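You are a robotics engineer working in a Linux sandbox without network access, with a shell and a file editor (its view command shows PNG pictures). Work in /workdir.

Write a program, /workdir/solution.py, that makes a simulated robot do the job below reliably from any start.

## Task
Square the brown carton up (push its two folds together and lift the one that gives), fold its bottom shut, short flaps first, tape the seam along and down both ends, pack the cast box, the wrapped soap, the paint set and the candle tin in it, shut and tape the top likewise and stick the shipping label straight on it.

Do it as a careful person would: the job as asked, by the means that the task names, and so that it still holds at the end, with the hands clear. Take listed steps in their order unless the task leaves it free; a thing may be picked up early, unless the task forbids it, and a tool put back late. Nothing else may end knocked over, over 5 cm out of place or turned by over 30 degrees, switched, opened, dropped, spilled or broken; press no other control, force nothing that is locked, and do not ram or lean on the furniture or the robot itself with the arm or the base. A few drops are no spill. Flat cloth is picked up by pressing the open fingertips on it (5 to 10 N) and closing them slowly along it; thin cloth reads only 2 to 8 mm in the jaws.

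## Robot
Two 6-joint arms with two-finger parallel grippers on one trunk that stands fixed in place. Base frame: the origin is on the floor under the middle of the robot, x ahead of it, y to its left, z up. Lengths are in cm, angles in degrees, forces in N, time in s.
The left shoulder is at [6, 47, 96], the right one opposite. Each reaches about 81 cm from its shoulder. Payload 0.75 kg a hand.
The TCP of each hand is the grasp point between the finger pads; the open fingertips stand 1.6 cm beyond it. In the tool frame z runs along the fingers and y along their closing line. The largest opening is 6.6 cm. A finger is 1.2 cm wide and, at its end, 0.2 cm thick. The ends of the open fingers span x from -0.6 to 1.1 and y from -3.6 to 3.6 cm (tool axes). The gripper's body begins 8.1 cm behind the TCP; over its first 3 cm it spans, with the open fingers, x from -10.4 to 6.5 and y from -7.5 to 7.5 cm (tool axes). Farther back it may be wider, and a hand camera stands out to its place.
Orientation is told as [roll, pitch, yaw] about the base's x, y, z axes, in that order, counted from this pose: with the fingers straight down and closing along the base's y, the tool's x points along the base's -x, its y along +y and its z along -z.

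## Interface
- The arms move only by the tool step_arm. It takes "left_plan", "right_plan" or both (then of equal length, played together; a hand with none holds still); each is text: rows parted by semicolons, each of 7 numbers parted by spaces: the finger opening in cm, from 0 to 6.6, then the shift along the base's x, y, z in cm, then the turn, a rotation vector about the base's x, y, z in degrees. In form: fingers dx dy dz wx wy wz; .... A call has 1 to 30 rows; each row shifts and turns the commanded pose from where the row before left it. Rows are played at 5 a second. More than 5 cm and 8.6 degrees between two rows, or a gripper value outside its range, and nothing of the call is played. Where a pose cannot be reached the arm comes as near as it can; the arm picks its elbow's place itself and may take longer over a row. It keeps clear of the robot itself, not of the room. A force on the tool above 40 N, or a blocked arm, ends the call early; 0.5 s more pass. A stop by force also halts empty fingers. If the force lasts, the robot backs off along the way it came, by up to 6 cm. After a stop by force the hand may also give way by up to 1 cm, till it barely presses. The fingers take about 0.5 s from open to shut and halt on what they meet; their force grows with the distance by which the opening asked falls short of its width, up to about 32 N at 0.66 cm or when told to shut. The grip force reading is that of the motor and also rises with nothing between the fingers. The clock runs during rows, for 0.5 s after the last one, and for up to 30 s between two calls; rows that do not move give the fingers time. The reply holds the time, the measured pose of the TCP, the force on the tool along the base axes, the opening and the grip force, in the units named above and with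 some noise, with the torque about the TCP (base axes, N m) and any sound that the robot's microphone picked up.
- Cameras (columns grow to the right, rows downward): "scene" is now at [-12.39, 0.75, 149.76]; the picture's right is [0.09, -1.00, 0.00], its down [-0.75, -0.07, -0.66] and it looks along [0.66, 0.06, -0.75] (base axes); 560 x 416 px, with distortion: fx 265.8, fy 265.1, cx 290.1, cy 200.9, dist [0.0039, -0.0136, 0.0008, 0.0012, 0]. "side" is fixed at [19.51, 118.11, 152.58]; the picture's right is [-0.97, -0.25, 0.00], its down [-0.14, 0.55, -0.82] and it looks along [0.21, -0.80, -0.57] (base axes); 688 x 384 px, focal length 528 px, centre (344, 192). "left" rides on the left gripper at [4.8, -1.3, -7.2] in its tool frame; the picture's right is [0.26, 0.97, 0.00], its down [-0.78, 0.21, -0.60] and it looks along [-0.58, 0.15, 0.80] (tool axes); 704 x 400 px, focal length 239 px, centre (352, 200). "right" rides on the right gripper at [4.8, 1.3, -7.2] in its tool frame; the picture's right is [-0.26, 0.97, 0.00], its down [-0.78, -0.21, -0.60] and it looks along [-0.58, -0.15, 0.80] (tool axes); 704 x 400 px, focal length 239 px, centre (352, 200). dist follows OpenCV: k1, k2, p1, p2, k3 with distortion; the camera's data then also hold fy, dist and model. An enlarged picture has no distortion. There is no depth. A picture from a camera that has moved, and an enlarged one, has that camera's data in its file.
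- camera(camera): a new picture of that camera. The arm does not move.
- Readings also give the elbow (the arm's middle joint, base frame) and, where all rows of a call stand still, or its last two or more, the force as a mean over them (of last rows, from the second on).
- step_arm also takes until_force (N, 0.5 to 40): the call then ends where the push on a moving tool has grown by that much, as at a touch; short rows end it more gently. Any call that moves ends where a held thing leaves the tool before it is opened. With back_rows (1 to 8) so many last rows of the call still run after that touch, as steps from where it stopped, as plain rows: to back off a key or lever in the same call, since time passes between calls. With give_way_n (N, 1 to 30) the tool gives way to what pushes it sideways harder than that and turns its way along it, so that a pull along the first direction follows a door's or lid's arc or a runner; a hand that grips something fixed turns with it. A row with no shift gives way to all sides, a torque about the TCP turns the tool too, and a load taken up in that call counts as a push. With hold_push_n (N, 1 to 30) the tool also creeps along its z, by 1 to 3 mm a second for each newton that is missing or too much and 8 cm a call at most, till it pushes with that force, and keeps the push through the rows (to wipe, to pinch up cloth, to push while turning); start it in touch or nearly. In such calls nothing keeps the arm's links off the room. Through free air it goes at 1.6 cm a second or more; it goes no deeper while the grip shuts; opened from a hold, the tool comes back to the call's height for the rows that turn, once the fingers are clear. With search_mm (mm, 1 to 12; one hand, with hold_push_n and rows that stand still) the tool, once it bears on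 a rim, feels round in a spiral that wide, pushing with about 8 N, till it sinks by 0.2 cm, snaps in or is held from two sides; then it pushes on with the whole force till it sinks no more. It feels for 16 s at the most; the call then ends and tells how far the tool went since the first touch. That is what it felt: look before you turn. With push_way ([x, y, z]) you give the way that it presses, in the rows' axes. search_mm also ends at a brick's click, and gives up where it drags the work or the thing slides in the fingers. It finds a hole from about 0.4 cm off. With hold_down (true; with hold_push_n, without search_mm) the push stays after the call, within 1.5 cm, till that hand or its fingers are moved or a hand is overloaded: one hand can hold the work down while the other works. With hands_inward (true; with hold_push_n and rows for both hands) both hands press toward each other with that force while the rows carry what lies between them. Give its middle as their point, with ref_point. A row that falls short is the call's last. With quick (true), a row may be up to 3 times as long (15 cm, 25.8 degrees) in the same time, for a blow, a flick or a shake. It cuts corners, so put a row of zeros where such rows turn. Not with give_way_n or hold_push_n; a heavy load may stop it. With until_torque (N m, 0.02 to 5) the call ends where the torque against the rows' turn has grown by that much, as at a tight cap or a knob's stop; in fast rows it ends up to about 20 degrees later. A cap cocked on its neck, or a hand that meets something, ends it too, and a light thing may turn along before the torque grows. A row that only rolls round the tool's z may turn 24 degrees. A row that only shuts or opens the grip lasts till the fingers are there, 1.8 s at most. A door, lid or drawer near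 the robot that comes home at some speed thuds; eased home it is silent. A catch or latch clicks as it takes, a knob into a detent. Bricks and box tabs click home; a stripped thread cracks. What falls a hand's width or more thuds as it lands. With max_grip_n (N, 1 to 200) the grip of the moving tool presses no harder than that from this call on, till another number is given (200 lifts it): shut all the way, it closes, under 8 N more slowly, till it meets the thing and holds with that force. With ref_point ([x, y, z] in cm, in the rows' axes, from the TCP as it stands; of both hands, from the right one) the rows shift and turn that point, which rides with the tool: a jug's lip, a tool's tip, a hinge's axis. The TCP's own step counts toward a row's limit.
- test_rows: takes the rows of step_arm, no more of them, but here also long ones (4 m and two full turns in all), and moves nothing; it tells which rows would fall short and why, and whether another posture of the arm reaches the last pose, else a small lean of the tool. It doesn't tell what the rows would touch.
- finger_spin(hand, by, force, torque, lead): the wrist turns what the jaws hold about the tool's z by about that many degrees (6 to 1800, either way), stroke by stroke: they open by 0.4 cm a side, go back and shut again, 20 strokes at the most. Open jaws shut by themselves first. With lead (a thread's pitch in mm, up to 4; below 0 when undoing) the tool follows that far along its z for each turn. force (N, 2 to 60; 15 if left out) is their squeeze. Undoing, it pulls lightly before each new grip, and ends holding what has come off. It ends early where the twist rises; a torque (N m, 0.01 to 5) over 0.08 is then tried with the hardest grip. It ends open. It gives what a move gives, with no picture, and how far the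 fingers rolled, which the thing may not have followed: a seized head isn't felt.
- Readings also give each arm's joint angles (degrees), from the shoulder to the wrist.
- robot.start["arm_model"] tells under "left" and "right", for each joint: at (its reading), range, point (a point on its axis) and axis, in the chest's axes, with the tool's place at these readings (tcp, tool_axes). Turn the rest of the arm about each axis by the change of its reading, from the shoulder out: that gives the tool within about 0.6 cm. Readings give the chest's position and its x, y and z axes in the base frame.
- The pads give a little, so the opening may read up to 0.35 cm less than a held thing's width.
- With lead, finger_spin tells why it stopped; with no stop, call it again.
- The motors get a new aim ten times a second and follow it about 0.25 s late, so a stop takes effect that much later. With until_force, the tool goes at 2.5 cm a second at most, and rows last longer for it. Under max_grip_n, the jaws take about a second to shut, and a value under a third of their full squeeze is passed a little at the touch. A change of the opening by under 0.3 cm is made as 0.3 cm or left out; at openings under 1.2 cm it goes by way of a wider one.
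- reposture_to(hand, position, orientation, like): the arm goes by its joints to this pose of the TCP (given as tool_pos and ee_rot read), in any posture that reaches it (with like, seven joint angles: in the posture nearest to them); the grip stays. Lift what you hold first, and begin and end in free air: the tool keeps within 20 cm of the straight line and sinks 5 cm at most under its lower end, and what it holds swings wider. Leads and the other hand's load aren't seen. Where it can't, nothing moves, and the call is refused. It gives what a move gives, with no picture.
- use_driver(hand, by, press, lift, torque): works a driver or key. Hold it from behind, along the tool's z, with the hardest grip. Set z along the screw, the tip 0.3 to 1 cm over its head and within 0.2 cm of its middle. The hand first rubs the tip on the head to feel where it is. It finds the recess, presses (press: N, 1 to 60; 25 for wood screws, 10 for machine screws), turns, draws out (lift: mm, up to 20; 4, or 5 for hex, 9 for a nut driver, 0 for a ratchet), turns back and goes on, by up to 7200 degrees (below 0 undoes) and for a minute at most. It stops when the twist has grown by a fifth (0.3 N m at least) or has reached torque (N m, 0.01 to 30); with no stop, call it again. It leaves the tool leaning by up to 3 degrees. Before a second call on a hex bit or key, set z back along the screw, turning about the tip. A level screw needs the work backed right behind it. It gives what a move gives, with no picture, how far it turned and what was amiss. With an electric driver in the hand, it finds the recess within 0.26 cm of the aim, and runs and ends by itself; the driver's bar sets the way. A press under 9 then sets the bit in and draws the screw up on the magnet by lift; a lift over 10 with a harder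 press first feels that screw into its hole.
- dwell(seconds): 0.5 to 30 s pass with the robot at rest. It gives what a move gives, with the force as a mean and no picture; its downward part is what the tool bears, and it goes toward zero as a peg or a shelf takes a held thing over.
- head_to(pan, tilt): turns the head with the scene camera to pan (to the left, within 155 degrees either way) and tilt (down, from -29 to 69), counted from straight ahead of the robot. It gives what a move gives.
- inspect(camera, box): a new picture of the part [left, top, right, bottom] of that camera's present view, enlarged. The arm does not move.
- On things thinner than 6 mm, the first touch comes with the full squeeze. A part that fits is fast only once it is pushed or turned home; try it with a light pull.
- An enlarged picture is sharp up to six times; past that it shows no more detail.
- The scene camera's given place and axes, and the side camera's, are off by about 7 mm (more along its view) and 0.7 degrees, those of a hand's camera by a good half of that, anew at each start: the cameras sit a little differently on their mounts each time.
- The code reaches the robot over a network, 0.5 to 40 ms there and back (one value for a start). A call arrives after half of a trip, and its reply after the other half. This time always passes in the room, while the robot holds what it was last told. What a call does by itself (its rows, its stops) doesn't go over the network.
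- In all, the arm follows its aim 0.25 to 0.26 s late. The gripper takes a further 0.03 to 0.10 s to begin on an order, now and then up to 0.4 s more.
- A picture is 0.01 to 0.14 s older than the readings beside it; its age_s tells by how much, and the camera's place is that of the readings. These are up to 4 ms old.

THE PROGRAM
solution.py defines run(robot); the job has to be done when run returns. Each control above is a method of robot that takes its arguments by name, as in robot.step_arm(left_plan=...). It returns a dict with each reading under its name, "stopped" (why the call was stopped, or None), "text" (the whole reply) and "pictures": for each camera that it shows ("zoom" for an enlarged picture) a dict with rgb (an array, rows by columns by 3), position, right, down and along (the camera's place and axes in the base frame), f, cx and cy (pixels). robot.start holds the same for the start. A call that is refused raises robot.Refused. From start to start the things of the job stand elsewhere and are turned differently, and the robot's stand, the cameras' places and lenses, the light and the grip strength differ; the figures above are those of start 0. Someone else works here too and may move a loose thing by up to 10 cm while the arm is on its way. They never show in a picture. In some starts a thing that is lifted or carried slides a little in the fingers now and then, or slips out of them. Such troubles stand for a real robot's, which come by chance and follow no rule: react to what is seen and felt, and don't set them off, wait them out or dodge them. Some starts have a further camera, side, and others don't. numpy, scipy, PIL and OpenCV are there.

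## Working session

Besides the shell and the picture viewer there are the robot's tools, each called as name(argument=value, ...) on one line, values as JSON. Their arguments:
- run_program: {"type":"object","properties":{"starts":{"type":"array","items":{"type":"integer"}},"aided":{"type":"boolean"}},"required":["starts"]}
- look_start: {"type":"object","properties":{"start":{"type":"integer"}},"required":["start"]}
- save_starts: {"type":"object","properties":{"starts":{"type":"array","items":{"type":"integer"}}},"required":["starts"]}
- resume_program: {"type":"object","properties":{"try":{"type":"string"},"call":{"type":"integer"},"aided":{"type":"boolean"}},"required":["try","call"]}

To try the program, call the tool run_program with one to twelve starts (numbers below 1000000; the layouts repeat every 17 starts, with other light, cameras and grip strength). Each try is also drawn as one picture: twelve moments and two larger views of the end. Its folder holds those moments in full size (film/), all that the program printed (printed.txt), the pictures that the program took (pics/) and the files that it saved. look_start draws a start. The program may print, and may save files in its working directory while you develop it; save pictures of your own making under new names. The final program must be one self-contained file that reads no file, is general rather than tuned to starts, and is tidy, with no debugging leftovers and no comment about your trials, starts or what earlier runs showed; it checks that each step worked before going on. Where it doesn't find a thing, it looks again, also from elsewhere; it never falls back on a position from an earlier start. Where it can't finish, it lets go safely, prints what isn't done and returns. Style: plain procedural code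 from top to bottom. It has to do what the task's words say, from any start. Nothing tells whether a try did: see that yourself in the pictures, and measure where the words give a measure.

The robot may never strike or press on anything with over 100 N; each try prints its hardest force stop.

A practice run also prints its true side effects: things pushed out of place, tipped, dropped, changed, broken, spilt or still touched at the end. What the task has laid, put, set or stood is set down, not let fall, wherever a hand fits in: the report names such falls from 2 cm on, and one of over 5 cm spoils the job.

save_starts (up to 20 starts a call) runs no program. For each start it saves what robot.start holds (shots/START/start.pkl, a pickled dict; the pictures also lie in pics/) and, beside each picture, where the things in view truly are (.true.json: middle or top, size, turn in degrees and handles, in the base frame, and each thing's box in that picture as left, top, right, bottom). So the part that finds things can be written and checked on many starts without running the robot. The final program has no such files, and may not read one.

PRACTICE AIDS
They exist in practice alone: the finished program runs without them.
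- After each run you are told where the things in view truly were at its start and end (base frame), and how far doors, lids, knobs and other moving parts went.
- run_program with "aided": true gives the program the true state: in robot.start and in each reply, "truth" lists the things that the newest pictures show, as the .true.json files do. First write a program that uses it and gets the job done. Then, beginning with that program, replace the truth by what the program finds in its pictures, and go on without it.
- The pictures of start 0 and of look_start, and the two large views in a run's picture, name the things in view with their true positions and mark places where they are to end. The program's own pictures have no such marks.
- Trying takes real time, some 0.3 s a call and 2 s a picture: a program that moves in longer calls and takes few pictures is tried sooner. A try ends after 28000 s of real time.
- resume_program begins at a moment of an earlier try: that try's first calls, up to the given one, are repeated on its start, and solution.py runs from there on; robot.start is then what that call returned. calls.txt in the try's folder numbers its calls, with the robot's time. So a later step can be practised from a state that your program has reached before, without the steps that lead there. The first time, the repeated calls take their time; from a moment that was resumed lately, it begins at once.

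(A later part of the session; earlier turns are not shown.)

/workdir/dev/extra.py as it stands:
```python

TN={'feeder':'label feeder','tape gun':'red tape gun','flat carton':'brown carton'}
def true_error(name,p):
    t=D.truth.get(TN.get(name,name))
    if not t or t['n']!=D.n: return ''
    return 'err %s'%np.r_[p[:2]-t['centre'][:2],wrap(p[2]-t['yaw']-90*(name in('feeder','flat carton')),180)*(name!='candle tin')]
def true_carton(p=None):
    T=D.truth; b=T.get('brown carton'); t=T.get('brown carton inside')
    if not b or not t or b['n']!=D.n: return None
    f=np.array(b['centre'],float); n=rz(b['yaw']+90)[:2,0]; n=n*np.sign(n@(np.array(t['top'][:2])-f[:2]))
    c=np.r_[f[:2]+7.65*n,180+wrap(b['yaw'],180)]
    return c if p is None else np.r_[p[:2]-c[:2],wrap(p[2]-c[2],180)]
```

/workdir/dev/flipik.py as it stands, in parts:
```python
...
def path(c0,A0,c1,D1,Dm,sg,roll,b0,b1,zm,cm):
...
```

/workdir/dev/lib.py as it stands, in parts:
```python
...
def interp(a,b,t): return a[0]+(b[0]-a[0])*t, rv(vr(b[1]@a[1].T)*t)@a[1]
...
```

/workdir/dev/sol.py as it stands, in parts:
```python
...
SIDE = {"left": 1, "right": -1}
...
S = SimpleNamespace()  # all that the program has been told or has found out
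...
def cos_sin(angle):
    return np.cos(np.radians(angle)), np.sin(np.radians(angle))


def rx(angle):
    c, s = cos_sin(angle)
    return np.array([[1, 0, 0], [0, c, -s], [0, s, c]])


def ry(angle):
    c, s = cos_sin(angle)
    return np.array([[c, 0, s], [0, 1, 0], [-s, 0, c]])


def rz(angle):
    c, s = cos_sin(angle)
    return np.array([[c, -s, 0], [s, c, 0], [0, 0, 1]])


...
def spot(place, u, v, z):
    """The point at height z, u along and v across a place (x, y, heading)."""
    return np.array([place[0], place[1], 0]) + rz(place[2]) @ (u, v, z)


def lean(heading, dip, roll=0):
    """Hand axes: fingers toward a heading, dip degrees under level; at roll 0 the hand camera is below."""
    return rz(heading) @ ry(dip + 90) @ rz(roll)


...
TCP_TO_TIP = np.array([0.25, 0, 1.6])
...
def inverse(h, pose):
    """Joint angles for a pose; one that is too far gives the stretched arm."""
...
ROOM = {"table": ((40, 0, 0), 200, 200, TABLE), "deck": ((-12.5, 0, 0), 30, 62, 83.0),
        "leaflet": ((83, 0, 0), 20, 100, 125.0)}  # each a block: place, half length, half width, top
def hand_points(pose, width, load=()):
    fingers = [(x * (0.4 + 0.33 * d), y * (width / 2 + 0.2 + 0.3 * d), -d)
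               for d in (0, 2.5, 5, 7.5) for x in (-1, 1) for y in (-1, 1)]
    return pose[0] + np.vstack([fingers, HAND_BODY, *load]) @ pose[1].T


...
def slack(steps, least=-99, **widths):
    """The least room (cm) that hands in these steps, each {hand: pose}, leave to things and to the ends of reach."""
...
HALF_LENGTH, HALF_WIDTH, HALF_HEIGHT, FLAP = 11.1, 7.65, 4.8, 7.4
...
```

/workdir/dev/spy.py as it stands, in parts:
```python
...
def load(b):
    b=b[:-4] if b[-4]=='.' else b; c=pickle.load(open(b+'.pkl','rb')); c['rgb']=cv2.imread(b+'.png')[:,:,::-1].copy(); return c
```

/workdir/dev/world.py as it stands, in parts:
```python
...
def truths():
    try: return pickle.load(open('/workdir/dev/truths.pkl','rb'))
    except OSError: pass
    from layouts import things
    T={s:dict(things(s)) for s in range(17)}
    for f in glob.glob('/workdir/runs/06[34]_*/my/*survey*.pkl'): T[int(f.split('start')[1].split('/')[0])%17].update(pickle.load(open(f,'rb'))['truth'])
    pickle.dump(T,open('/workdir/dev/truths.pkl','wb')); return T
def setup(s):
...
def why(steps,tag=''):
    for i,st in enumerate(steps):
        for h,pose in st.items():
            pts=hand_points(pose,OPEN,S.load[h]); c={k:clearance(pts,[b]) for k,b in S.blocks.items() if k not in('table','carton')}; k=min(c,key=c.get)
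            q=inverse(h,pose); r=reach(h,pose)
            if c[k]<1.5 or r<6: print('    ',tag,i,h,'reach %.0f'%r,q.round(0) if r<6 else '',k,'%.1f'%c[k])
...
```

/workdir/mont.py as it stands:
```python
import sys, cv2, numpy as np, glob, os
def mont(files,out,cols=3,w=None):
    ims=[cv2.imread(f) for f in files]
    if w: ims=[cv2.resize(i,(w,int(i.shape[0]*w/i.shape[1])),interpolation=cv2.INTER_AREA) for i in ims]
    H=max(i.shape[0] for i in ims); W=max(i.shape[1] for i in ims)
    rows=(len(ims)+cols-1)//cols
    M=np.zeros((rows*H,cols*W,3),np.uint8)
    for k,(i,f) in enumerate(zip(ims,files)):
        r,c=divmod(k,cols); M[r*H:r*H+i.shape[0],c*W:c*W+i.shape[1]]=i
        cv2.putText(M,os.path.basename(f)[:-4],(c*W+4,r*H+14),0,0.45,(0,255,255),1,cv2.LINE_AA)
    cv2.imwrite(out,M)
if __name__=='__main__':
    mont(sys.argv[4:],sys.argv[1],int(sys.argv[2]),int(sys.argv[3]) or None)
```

```bash
cd /workdir
for r in 039 042; do cat runs/${r}_start11/log.txt | grep true | cut -c1-175; done; grep -n "^R0\|^def lean\|^def at" -A1 dev/lib.py dev/kin.py | cut -c1-160
```

```text
157 up true [-15.3  -0.3  92.3] kin [-15.8   0.   91.7] lean -3 axis [2. 0.] dR [ 2.  1. -2.] T [ 0.12 -0.13  0.07] w 2.17
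159 pre true [-14.3   0.5  87.2] kin [-14.7   0.1  86.5] lean -11 axis [-3. -1.] dR [-3.  0. -2.] T [ 0.07 -0.08  0.07] w 2.17
161 in true [-12.8   0.8  85.6] kin [-10.8   0.6  85.6] lean -2 axis [-1. -0.] dR [-0.  0.  5.] T [-0.21  1.16 -0.02] w 2.31
163 rise true [-12.7  -0.1  89.4] kin [-10.9   0.4  89.4] lean -1 axis [ 4. -1.] dR [4. 1. 5.] T [-0.21  1.   -0.04] w 2.31
165 cor true [-10.9   0.1  92.8] kin [-10.3  -0.2  92.5] lean 1 axis [ -0. -12.] dR [-0. -0.  1.] T [ 0.05 -0.12  0.1 ] w 2.2
167 top true [-8.5 -0.2 92.8] kin [-8.1 -0.5 92.5] lean 6 axis [  0. -13.] dR [ 1. -0.  1.] T [-0.04 -0.16  0.09] w 2.17
169 top true [-4.4  0.2 92.6] kin [-4.2 -0.3 92.5] lean 11 axis [ -1. -12.] dR [-1. -1.  0.] T [ 0.01 -0.1   0.09] w 2.17
173 roll true [ 8.3  0.5 92.7] kin [ 7.9 -0.6 93.5] lean 34 axis [ -3. -10.] dR [-2. -2. -1.] T [-0.17  0.17  0.18] w 2.17
177 corner true [13.1  1.1 91.5] kin [12.7 -0.2 92.8] lean 52 axis [-10.  -4.] dR [-0. -3. -2.] T [ 0.08 -0.42  0.07] w 2.17
179 corner true [13.2  1.4 89.5] kin [13.  -0.1 91. ] lean 57 axis [-15.   1.] dR [-1. -2. -3.] T [ 0.13 -0.5   0.14] w 2.17
181 in true [12.1  2.5 88.1] kin [11.2 -0.3 90.7] lean 56 axis [-10.   0.] dR [ 3. -7. -7.] T [-0.01 -0.69 -0.05] w 2.2
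183 dn true [12.2  2.7 86.5] kin [11.  -0.1 89.4] lean 56 axis [-8. -1.] dR [ 5. -7. -8.] T [ 0.03 -0.68 -0.15] w 2.24
185 dn true [11.9  2.7 85.2] kin [11.  -0.1 87.9] lean 57 axis [-8. -1.] dR [ 5. -7. -7.] T [ 0.07 -0.76 -0.14] w 2.24
187 cut true [17.   2.1 89.3] kin [15.  -0.3 91.5] lean 44 axis [-3.  1.] dR [ 6. -6. -8.] T [-0.06 -0.24  0.03] w 2.24
189 cut true [17.8  1.6 95.2] kin [15.  -0.5 96.9] lean 34 axis [6. 2.] dR [ 4. -6. -8.] T [-0.18 -0.29  0.09] w 2.24
180 corner true [13.6 -0.8 91.2] kin [13.7 -2.3 92.7] lean 72 axis [-10.   8.] dR [-2. -2. -3.] T [-0.03 -0.38 -0.07] w 2.17
183 in true [12.  -0.  90.2] kin [11.8 -2.9 92.2] lean 71 axis [-6.  7.] dR [ 1. -7. -5.] T [ 0.05 -0.65 -0.09] w 2.2
185 in true [10.8  0.5 90. ] kin [10.4 -2.9 92.3] lean 71 axis [-4.  6.] dR [ 3. -9. -6.] T [ 0.03 -0.67 -0.24] w 2.2
187 in true [10.   1.3 89.1] kin [ 9.  -2.9 92.1] lean 68 axis [-1.  5.] dR [  5. -11.  -9.] T [ 0.01 -0.78 -0.28] w 2.27
190 dn true [ 9.9  1.2 88.4] kin [ 8.9 -3.  91.6] lean 67 axis [-0.  4.] dR [  5. -11.  -9.] T [ 0.12 -0.78 -0.09] w 2.27
192 dn true [ 9.9  1.2 87.6] kin [ 8.9 -3.1 90.7] lean 67 axis [-0.  4.] dR [  5. -11.  -9.] T [ 0.06 -0.84 -0.17] w 2.27
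194 dn true [ 9.8  1.3 86.7] kin [ 8.9 -3.  89.7] lean 68 axis [-0.  4.] dR [  5. -11.  -8.] T [ 0.09 -0.9  -0.11] w 2.27
196 cut true [17.3  3.8 90.3] kin [15.  -0.3 92.5] lean 44 axis [1. 4.] dR [  6. -11.  -8.] T [-0.08 -0.17 -0.13] w 2.27
198 cut true [18.1  2.8 96.3] kin [15.  -0.4 97.9] lean 33 axis [9. 5.] dR [  5. -10.  -8.] T [-0.19 -0.23  0.09] w 2.27
dev/lib.py:112:def at(P,R,off=TIP): return (np.array(P,float)-R@off,R)
dev/lib.py-113-def tip(h,off=TIP): p,R=pose(h); return p+R@off
--
dev/lib.py:115:def lean(az,el,roll=0):
dev/lib.py-116-    """fingers point to azimuth az, el degrees below level; hand camera underneath at roll 0"""
--
dev/kin.py:6:R0=np.diag([-1.,1,-1])
dev/kin.py-7-def rx(a): a=np.radians(a);c,s=np.cos(a),np.sin(a);return np.array([[1,0,0],[0,c,-s],[0,s,c]])
```

```bash
cd /workdir && ls runs/042_start11/my runs/034_start11/my; grep -n -A12 "^def gunpose" dev/lib.py | cut -c1-220; python3 mont.py v/a.png 3 420 $(ls runs/034_start11/my/*.png | tail -4) $(ls runs/042_start11/my/*Z*.png | sed -n '3p') runs/042_start11/film/$(ls runs/042_start11/film | sed -n 11p)
```

```text
runs/034_start11/my:
141_scene.pkl
141_scene.png
143_rightZ.pkl
143_rightZ.png
145_side.pkl
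145_side.png
146_sideZa.pkl
146_sideZa.png
149_sceneheld.pkl
149_sceneheld.png
150_sideZb.pkl
150_sideZb.png
151_sceneZb.pkl
151_sceneZb.png
152_rightZ.pkl
152_rightZ.png

runs/042_start11/my:
178_rightZ.pkl
178_rightZ.png
180_scene.pkl
180_scene.png
181_rightZ.pkl
181_rightZ.png
183_scene.pkl
183_scene.png
185_scene.pkl
185_scene.png
187_scene.pkl
187_scene.png
188_rightZ.pkl
188_rightZ.png
190_scene.pkl
190_scene.png
192_scene.pkl
192_scene.png
194_scene.pkl
194_scene.png
196_scene.pkl
196_scene.png
198_scene.pkl
198_scene.png
199_rightZ.pkl
199_rightZ.png
201_sceneZc.pkl
201_sceneZc.png
202_side.pkl
202_side.png
203_sideZc.pkl
203_sideZc.png
150:def gunpose(R_guess):
151-    t=g.truth['red tape gun']; c=np.array(t['centre'],float); hd=np.array(t['handles'][0],float)-c
152-    def f(w):
153-        R=rv(w)@R_guess; A=np.abs(R[2])@[15.35,6.25,2.9]
154-        return np.r_[(R@GH-hd)/0.06,(np.degrees(np.arccos(np.clip(R[2,2],-1,1)))-t['tilt'])/0.4,(A-(t['foot_top_z'][1]-t['foot_top_z'][0])/2)/0.15,w/30]
155-    return c,rv(least_squares(f,np.zeros(3)).x)@R_guess
156-def gun(tag,h='right',pic=True):
157-    if pic: cam('scene',tag)
158-    p,R=pose(h); c,Rg=gunpose(R@g.Rrel); g.Rrel=R.T@Rg; g.prel=R.T@(c-p)
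159-    log(f'{g.n:3d} {tag:7s} roller',(c+Rg@ROL).round(1),'gx',Rg[:,0].round(2),'rel',vr(g.Rrel@R0).round(0),(g.Rrel.T@-g.prel).round(1),'err',(p-g.cmd[h][0]).round(1),'F',force(h).round(0),'T',np.array(g.r[h+'_torque'
160-    return c,Rg
161-def gunR(az,lean):
162-    """gun travelling toward azimuth az, handle leaning forward by lean"""
```

View /workdir/v/a.png

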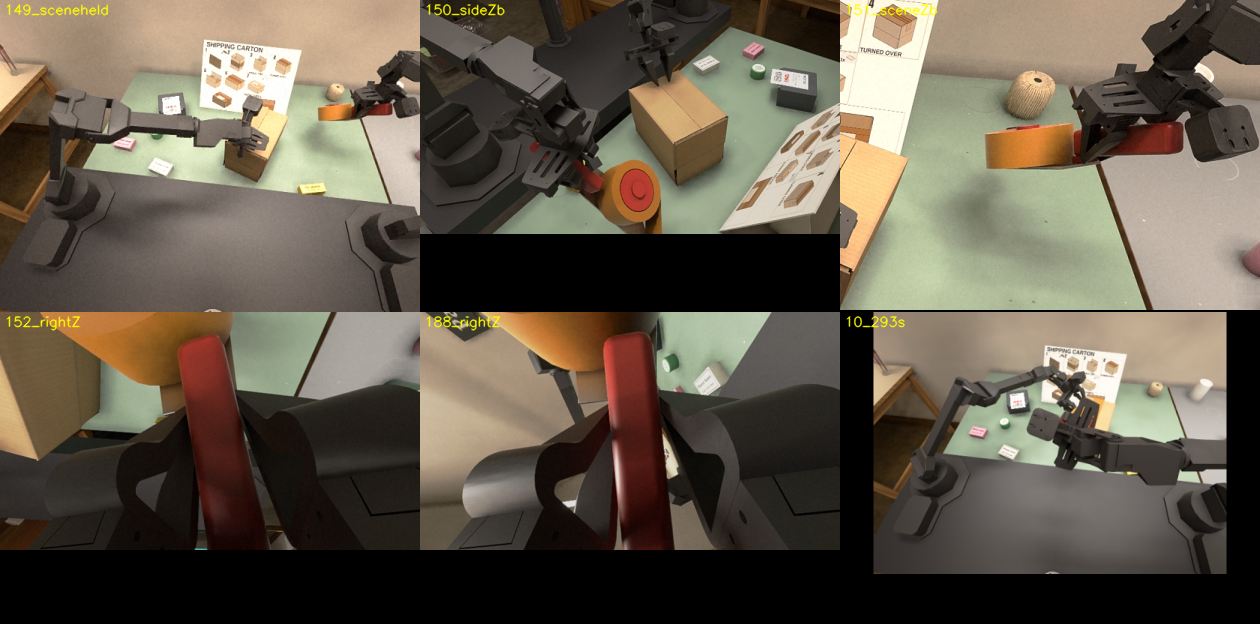

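```bash
cd /workdir && ./build final >/dev/null && cat > /tmp/f1.py <<'EOF'
import sys; sys.path.insert(0,'/workdir/dev')
from world import *
setup(5); S.blocks=dict(ROOM); S.blocks['leaflet']=((83,-5,0),20,25,104.)
def short_flaps(place, hinge, angle):
    c, s = cos_sin(angle); r = np.interp(angle, (60, 130), (5.5, 4.5))
    return {h: (spot(place, k*(HALF_LENGTH - r*s + 3.4), 1.5*k, hinge + r*c), lean(place[2] + 90*k, 76)) for h,k in SIDE.items()}
def arc(hinge,angle,r=6):
    c,s=cos_sin(angle); o=.2+.85*abs(cos_sin(angle-45)[1]); return HALF_WIDTH-r*s+o*c, hinge+.35+r*c+o*s
def long_flaps(place,hinge,angle):
    v,z=arc(hinge,angle); return {h:(spot(place,0,-k*v,z),lean(place[2]+90*k,45)) for h,k in SIDE.items()}
def hold(place,hinge,angle):
    v,z=arc(hinge,angle); return {'left':(spot(place,7.5,1.6-v,z),lean(place[2]+180,55))}
UPR=np.column_stack([[0,0,-1],[-1,0,0],[0,1,0]]); INH=rx(180)@ry(48); ROL=np.array([14.15,-5.05,.1]); GRIP=np.array([-5.3,-1.72,-1.4])
def gun(place,u,v,z,l,t=0,d=0):
    Rg=rz(place[2]+d)@rx(t)@ry(l)@UPR; R=Rg@INH.T
    return {'right':(spot(place,u,v,z)+Rg@(GRIP-ROL)+R@TCP_TO_TIP,R)}
def tape(place,top,L=75):
    return [gun(place,-14.5,0,top-5,-10),gun(place,-11,0,top+1.2,-8,-8),gun(place,-4,0,top,10,-12),gun(place,8.5,0,top,32,-12),gun(place,13.5,0,top+.6,L,5,5),gun(place,9,0,top-2.5,L,5,5),gun(place,15,0,top+5,40)]
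def table(name,f,As,xs=(29,32,35,38,41,44),ys=(4,0,-4,-8,-12,-16,-20)):
    print(name)
    for y in ys: print('y%4d '%y+' | '.join(' '.join('%4.1f'%r if (r:=f((x,y,A)))>-1 else '   .' for x in xs) for A in As))
if __name__=='__main__':
  As=(140,150,160,170); print(As)
  for hinge in (90.85,83.4):
    table('flaps %.0f'%hinge,lambda p:slack([short_flaps(p,hinge,a) for a in(-25,130)]+[long_flaps(p,hinge,a) for a in(-25,40,105)]+[hold(p,hinge,a) for a in (10,105)]),As)
    table('tape',lambda p:slack(tape(p,hinge+.55),right=2.2),As)
  p=(37,-8,155); why(tape(p,83.95))
  for s in tape(p,83.95): print(inverse('right',s['right']).round(0),hand_points(s['right'],2.2)[:,2].min().round(1),hand_points(s['right'],2.2)[:,0].min().round(1))
EOF
python3 /tmp/f1.py
```

```text
(140, 150, 160, 170)
flaps 91
y   4  2.6  2.2  1.9    .    .    . |  0.6  0.6    .    .    .    . | -0.0    .    .    .    .    . |    .    .    .    .    .    .
y   0  1.8  1.3  0.9  0.8    .    . | -0.3 -0.3  0.0    .    .    . |  0.0  0.8    .    .    .    . |  0.1    .    .    .    .    .
y  -4  1.1  0.4 -0.0 -0.2    .    . |    . -0.9 -0.4  0.3    .    . |  0.1  1.0  1.8    .    .    . |  2.7  1.8    .    .    .    .
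y  -8  0.3 -0.4 -0.9    .    .    . |    .    . -0.2  0.6    .    . |  0.6  1.5  2.3  1.7    .    . |  3.4  4.2  2.1    .    .    .
y -12 -0.4    .    .    .    .    . |    . -0.5  0.4    .    .    . |  1.5  2.3  3.1  1.7    .    . |  4.2  4.9  3.8  0.8    .    .
y -16    .    .    .    .    .    . | -0.4    .    .    .    .    . |  2.6  0.8    .    .    .    . |    .    .    .    .    .    .
y -20    .    .    .    .    .    . |    .    .    .    .    .    . |    .    .    .    .    .    . |    .    .    .    .    .    .
tape
y   4    .    .    .    .    .    . |    .    .    .    .    .    . |    .  0.1    .    .    .    . |    .    .    .    .    .    .
y   0    .    .    .    .    .    . |    .    .    .    .    .    . |  4.5  4.8  1.4    .    .    . |  2.7    .    .    .    .    .
y  -4    .    .    .    .    .    . |  2.7  3.8  4.5  3.3  1.4    . |  4.5  4.9  3.3    .    .    . |  6.0  1.9    .    .    .    .
y  -8    .    .  1.1  1.6  1.7  0.2 |  4.6  4.4  4.4  3.3  1.4 -0.8 |  4.9  5.2  3.3  2.5    .    . |  6.0  3.3 -0.5    .    .    .
y -12  4.5  5.1  4.6  4.4  3.0  0.2 |  4.7  4.6  4.8  3.3  1.4 -0.8 |  5.6  5.2  3.3  2.5    .    . |  6.0  3.3  3.3    .    .    .
y -16  5.7  5.0  4.6  4.5  3.0  0.2 |  5.3  5.3  5.2  3.9  1.4 -0.8 |  6.8  5.2  3.3  2.5  0.2    . |  6.0  3.3  3.3 -0.7    .    .
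y -20  5.8  5.4  5.1  5.1  3.2  2.2 |  6.4  6.5  6.4  3.9  1.4 -0.7 |  6.8  5.2  4.5  2.5  0.2    . |  6.0  3.3  3.3  1.7    .    .
flaps 83
y   4 -0.9  0.7  0.2 -0.3    .    . |    .    .    .    .    .    . |    . -0.7    .    .    .    . |    .    .    .    .    .    .
y   0 -0.9  0.4 -0.4    .    .    . |    .    .    .    .    .    . |    . -0.1  0.4    .    .    . |    . -0.4    .    .    .    .
y  -4 -0.9  0.0 -0.7    .    .    . |    .    .    . -0.6 -0.2    . |    .  0.2  1.2  1.7    .    . |    . -0.4  1.6    .    .    .
y  -8 -0.9 -0.6    .    .    .    . |    .    . -0.6  0.2  0.3    . |    .  0.2  2.1  1.7    .    . |    . -0.4  2.0  0.8    .    .
y -12 -0.9    .    .    .    .    . |    . -0.4  0.4 -0.3    .    . |    .  0.2  2.4  1.7    .    . |    . -0.4  2.0  0.8    .    .
y -16    .    .    .    .    .    . |    .  0.2    .    .    .    . |    .  0.2  1.5    .    .    . |    . -0.4    .    .    .    .
y -20    .    .    .    .    .    . |    .    .    .    .    .    . |    .    .    .    .    .    . |    .    .    .    .    .    .
tape
y   4    .    .    .    .    .    . |    .    .    .    .    .    . |  0.8  0.8  0.8    .    .    . |  0.8    .    .    .    .    .
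y   0    .    .    .    .    .    . |    .    .  0.2  0.3    .    . |  0.8  0.8  0.8    .    .    . |  0.8  0.8    .    .    .    .
y  -4    .    .    .    .    .    . |  0.8  0.8  0.8  0.3    .    . |  0.8  0.8  0.8    .    .    . |  0.8  0.8 -0.9    .    .    .
y  -8    .  0.4  0.8  0.8  0.5    . |  0.8  0.7  0.8  0.3    .    . |  0.8  0.8  0.8    .    .    . |  0.8  0.8 -0.9    .    .    .
y -12  0.8  0.8  0.8  0.7  0.8 -0.4 |  0.8  0.8  0.8  0.3    .    . |  0.8  0.8  0.8    .    .    . |  0.8  0.8 -0.9    .    .    .
y -16  0.8  0.8  0.8  0.8  0.8  0.0 |  0.8  0.8  0.8  0.8 -0.0    . |  0.8  0.8  0.8    .    .    . |  0.8  0.8 -0.9    .    .    .
y -20  0.8  0.8  0.8  0.8  0.8  0.8 |  0.8  0.8  0.8  0.8  0.8    . |  0.8  0.8  0.8  0.8    .    . |  0.8  0.8 -0.9    .    .    .
      0 right reach 37  leaflet -0.1
      5 right reach 31  deck 0.8
[ 21.  33.  68.  41.  58. -56.] 95.7 47.6
[ 21.  18.  83.  49.  53. -63.] 102.3 42.2
[ 41.  -3. 115.  40.  18. -59.] 101.9 25.6
[ 87.   1. 118. -78.  42.  66.] 100.0 3.1
[108.  40.  86. -80.  79.  41.] 86.9 -14.1
[104.  39.  95. -85.  74.  49.] 83.8 -10.0
[ 97.  15.  86. -57.  65.  35.] 103.9 -4.0
```

```bash
cd /workdir && python3 mont.py v/a.png 2 640 start0/pics/000_side.png $(ls runs/042_start11/my/202*.png); python3 -c "
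import pickle;s=pickle.load(open('shots/101/start.pkl','rb'));print([k for k in s]);print(s['text'][:100])"
```

```text
['stopped', 'text', 'clock', 'left_tool_pos', 'left_ee_rot', 'left_force', 'left_torque', 'left_width', 'left_gripper_force', 'left_joint angles', 'left_elbow', 'right_tool_pos', 'right_ee_rot', 'right_force', 'right_torque', 'right_width', 'right_gripper_force', 'right_joint angles', 'right_elbow', 'chest position', 'chest axes', 'head pan, tilt', 'pictures', 'arm_model']
clock: 0.0
left_tool_pos: [37.93, 23.56, 101.95]
left_ee_rot: [0.3, 0.5, -0.1]
left_force: [0.1, -0.
```

View /workdir/v/a.png

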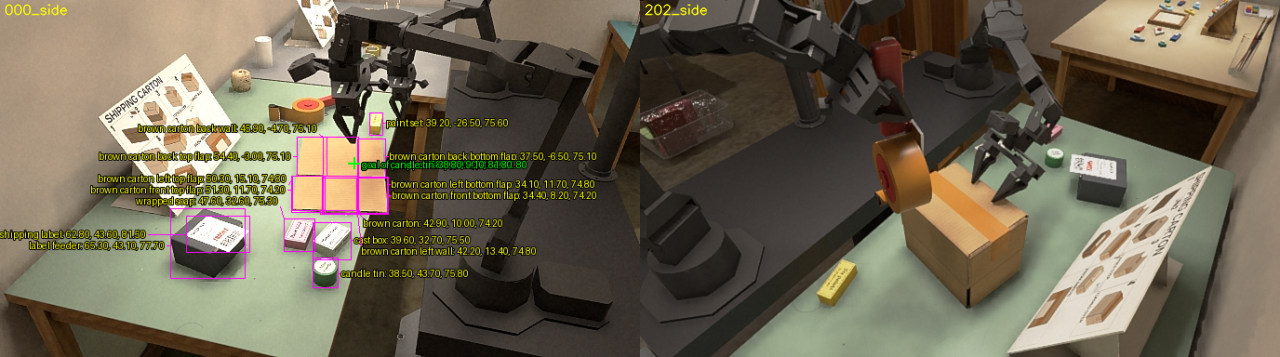

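```bash
cd /workdir && cat > /tmp/m.py <<'EOF'
import pickle,numpy as np,cv2,glob
c=pickle.load(open(glob.glob('runs/042_start11/my/202*.pkl')[0],'rb')); c=c.get('cam',c)
im=cv2.imread(glob.glob('runs/042_start11/my/202*.png')[0]); k=im.shape[1]/640
for px in ((150,150),(133,150),(170,150),(150,160)):
    d=np.array(c['along'])+np.array(c['right'])*(px[0]*k-c['cx'])/c['f']+np.array(c['down'])*(px[1]*k-c['cy'])/c['f']; p=np.array(c['position']); print(px,(p+d*(83-p[2])/d[2]).round(1))
EOF
python3 /tmp/m.py; cat > /tmp/f2.py <<'EOF'
import sys; sys.path.insert(0,'/tmp')
from f1 import *
for p in ((35,-6,150),(38,-6,150),(41,-6,150),(35,-8,160),(41,-6,140),(42,-8,160)):
  for hinge in (90.85,83.4):
    print(p,hinge); why([short_flaps(p,hinge,a) for a in(-25,130)],'s'); why([long_flaps(p,hinge,a) for a in(-25,40,105)],'l'); why([hold(p,hinge,a) for a in (10,105)],'h')
for s in range(17):
    setup(s); print(s,{k[:5]:v.round(0).astype(int).tolist() for k,v in S.places.items()},round(S.table_x[1]))
EOF
python3 /tmp/f2.py | tr -d "' "
```

```text
(150, 150) [-15.3 -12.4  83. ]
(133, 150) [-19.  -15.1  83. ]
(170, 150) [-10.9  -9.3  83. ]
(150, 160) [-11.6 -15.2  83. ]
(35,-6,150)90.85
l2rightreach-2[52.8.120.41.8.-46.]deck9.8
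(35,-6,150)83.4
l0rightreach-2[49.-4.141.104.8.-112.]deck7.0
l1rightreach-4[52.8.127.82.6.-88.]deck8.0
l2rightreach-1[52.19.124.143.9.-149.]deck6.5
(38,-6,150)90.85
l2rightreach2[48.11.116.46.12.-53.]deck11.0
(38,-6,150)83.4
l0rightreach1[44.-0.137.93.11.-104.]deck8.0
l1rightreach-1[47.10.123.73.9.-82.]deck9.9
l2rightreach-0[48.21.119.121.10.-130.]deck8.6
(41,-6,150)90.85
s0rightreach2[32.50.28.7.90.-28.]leaflet0.7
l1leftreach6[39.54.32.44.87.-80.]leaflet7.5
l2rightreach5[45.15.111.47.15.-57.]deck12.5
(41,-6,150)83.4
s0rightreach20leaflet0.3
l0rightreach4[40.3.132.85.14.-100.]deck9.3
l1rightreach2[44.13.118.67.12.-78.]deck11.3
l2rightreach1[45.24.114.102.11.-113.]deck11.6
(35,-8,160)90.85
(35,-8,160)83.4
(41,-6,140)90.85
l0leftreach-15[32.64.11.47.105.-85.]leaflet3.2
l0rightreach5[49.-8.128.3.15.-3.]deck13.5
l1leftreach-15[39.65.11.46.101.-80.]leaflet6.2
l2leftreach-15[41.69.11.45.96.-82.]leaflet5.9
l2rightreach-1[49.14.112.3.9.-4.]deck12.1
(41,-6,140)83.4
s0rightreach30leaflet1.0
l0leftreach-15[32.71.11.46.101.-90.]leaflet0.3
l0rightreach-9[49.2.134.147.1.-148.]deck8.0
l1leftreach-15[39.71.11.45.96.-85.]leaflet4.4
l1rightreach-7[49.13.119.9.3.-10.]deck10.4
l2leftreach-15[41.76.11.45.91.-87.]leaflet5.9
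l2rightreach-6[49.24.115.173.4.-173.]deck10.8
(42,-8,160)90.85
s0rightreach-15[31.59.11.9.98.-37.]leaflet-0.3
(42,-8,160)83.4
s0rightreach-4[31.61.22.9.87.-39.]leaflet-2.3
0{feede:[65,43,-12],tape:[61,-30,49],paint:[39,-26,-86],candl:[38,44,-109],wrapp:[48,33,-90],cast:[40,33,-108]}76
1{feede:[56,17,14],tape:[48,-49,18],paint:[26,-44,-85],candl:[26,33,105],wrapp:[37,17,11],cast:[27,11,-88]}62
2{feede:[54,21,-5],tape:[42,-39,43],paint:[23,-32,-76],candl:[47,43,169],wrapp:[29,38,-9],cast:[34,26,50]}62
3{feede:[43,10,-36],tape:[45,-55,34],paint:[23,-33,-103],candl:[41,28,-148],wrapp:[29,11,-73],cast:[31,26,46]}63
4{feede:[55,25,-1],tape:[43,-31,36],paint:[24,-25,-79],candl:[39,37,101],wrapp:[36,27,7],cast:[24,23,106]}62
5{feede:[50,23,0],tape:[43,-44,32],paint:[24,-37,-88],candl:[30,37,179],wrapp:[36,26,129],cast:[26,18,-88]}62
6{feede:[50,23,0],tape:[43,-44,32],paint:[24,-37,-88],candl:[43,36,-21],wrapp:[28,38,164],cast:[31,14,31]}62
7{feede:[54,24,28],tape:[53,-46,14],paint:[29,-37,-65],candl:[28,34,0],wrapp:[38,22,90],cast:[26,20,-113]}64
8{feede:[52,20,-30],tape:[46,-42,56],paint:[26,-42,-109],candl:[49,38,21],wrapp:[28,16,50],cast:[26,31,5]}62
9{feede:[55,24,-28],tape:[45,-48,37],paint:[24,-37,-84],candl:[29,30,69],wrapp:[42,17,92],cast:[23,18,-88]}64
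10{feede:[52,11,18],tape:[46,-57,14],paint:[22,-46,-85],candl:[38,31,73],wrapp:[35,6,45],cast:[30,17,-149]}59
11{feede:[58,30,18],tape:[44,-38,16],paint:[24,-31,-77],candl:[43,34,36],wrapp:[36,46,-97],cast:[26,25,-113]}62
12{feede:[40,32,-1],tape:[50,-47,17],paint:[27,-39,-92],candl:[54,14,-126],wrapp:[40,15,-71],cast:[31,17,102]}62
13{feede:[50,23,0],tape:[43,-44,32],paint:[24,-37,-88],candl:[45,34,-12],wrapp:[34,35,-89],cast:[30,23,5]}62
14{feede:[55,29,-13],tape:[44,-42,28],paint:[23,-34,-77],candl:[26,24,-77],wrapp:[37,18,-6],cast:[40,28,8]}64
15{feede:[50,13,0],tape:[43,-54,32],paint:[24,-47,-88],candl:[36,22,41],wrapp:[38,7,151],cast:[26,8,-88]}62
16{feede:[52,28,0],tape:[48,-42,30],paint:[26,-32,-53],candl:[40,48,-37],wrapp:[40,26,-84],cast:[30,23,0]}62
```

```bash
cd /workdir && python3 - <<'EOF'
import pickle,glob
T=pickle.load(open('dev/truths.pkl','rb'))
for s in (5,10): 
    print({k:v for k,v in T[s]['leaflet'].items() if k in('centre','size','yaw','tilt','foot_top_z')})
print([ (k,{a:b for a,b in v.items() if a not in('name','t','n','box')}) for k,v in T[5].items() if 'goal' in k or 'label' in k or 'tape' in k])
h=pickle.load(open(glob.glob('runs/052*/hist.pkl')[0],'rb'))
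print([e['r']['text'][:300] for e in h if e.get('name')=='test_rows'][:1])
EOF
grep -rh -i "refus\|itself\|fall short" runs/05[2-7]*/log.txt runs/0[01]*/log.txt | cut -c1-260 | sort | uniq | head -8; grep -l test_rows runs/*/solution.py | head -3
```

```text
{'centre': [72.9, -10.0, 87.3], 'size': [42.0, 19.3, 26.5], 'yaw': -90.0, 'tilt': 0, 'foot_top_z': [74.0, 100.5]}
{'centre': [69.1, -23.7, 87.3], 'size': [42.0, 19.3, 26.5], 'yaw': -94.0, 'tilt': 0, 'foot_top_z': [74.0, 100.5]}
[('shipping label', {'centre': [47.5, 23.0, 81.5], 'size': [7.6, 11.4, 0.0], 'yaw': -90.0, 'tilt': 0, 'foot_top_z': [81.4, 81.6]}), ('label feeder', {'centre': [50.1, 23.0, 77.7], 'size': [12.0, 11.8, 7.5], 'yaw': -90.0, 'tilt': 0, 'foot_top_z': [74.0, 81.5]}), ('red tape gun', {'centre': [42.9, -44.4, 76.9], 'size': [30.7, 12.5, 5.8], 'yaw': 32.0, 'tilt': 0, 'foot_top_z': [74.0, 79.8], 'handles': [[35.9, -50.8, 76.9]]})]
[]
runs/003_start5/solution.py
```

```bash
cd /workdir && grep -n -B2 -A3 test_rows runs/003_start5/solution.py | cut -c1-200 | head -20; grep -h -i "row" runs/003_start5/{printed,log}.txt 2>/dev/null | cut -c1-330 | head -4; grep -h "!" runs/052*/log.txt | cut -c1-300 | head; python3 - <<'EOF'
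import json
for t in json.load(open('/workdir/shots/101/pics/000_scene.true.json')) if 0 else []: pass
import glob
f=glob.glob('/workdir/shots/101/**/*scene.true.json',recursive=True)[0]; j=json.load(open(f)); j=j if isinstance(j,list) else j.get('things',j)
print([ {a:b for a,b in t.items() if a!='box'} for t in j if 'goal' in t['name'] or 'inside' in t['name']])
EOF
```

```text
20-    r=robot.camera(camera="right")
21-    print(time.time()-t); t=time.time()
22:    r=robot.test_rows(right_plan="6.6 0 0 -10 0 0 0;6.6 60 0 0 0 0 0"); print(r)
23:    r=robot.test_rows(right_plan="6.6 -30 30 0 0 0 0;6.6 0 0 -5 0 0 0"); print(r['text'])
24-    r=robot.inspect(camera="scene", box=[410,155,450,190])
25-    r=robot.inspect(camera="side", box=[470,255,520,305])
26-    r=robot.inspect(camera="side", box=[380,250,520,380])
{'stopped': None, 'text': 'right hand would fall short: row 2 (row 2: joint 2 at its end (1 is at the shoulder); short by 41.7 cm and 0.0 degrees; no clear posture reaches the last pose from here)', 'right hand would fall short': 'row 2 (row 2: joint 2 at its end (1 is at the shoulder); short by 41.7 cm and 0.0 degrees; no clear
right hand would fall short: row 2 (row 2: the arm would meet the robot's body; short by 0.5 cm and 0.0 degrees; no clear posture reaches the last pose from here)
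   ! 286 stopped in row 5 (left hand): the force on the tool changed by as much as was as 
   ! 297  ['left hand out of reach, approached as far as the arm can: row 8 (row 8: the arm is stretched; short by 0.8 cm and 0.0 degrees)']
   ! 314  ['left hand out of reach, approached as far as the arm can: row 9 (row 9: the arm is stretched; short by 1.9 cm and 0.0 degrees)']
   ! 323  ['left hand out of reach, approached as far as the arm can: row 21 (row 21: the arm is stretched; short by 1.0 cm and 5.0 degrees)']
   ! 331  ['left hand out of reach, approached as far as the arm can: row 7 (row 7: the arm is stretched; short by 2.1 cm and 0.0 degrees)']
   ! 333  ['left hand out of reach, approached as far as the arm can: row 8 (row 8: joint 6 at its end (1 is at the shoulder); short by 1.0 cm and 1.0 degrees)']
   ! 335  ["right hand out of reach, approached as far as the arm can: row 6 (row 6: the arm would meet the robot's body; short by 1.4 cm and 0.0 degrees)"]
   ! 336  ["right hand out of reach, approached as far as the arm can: row 1 (row 1: the arm would meet the robot's body; short by 0.4 cm and 0.0 degrees)"]
[{'name': 'brown carton inside', 'top': [32.1, 0.6, 81.8], 'size': [20.8, 13.8], 'yaw': -64.0}]
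```

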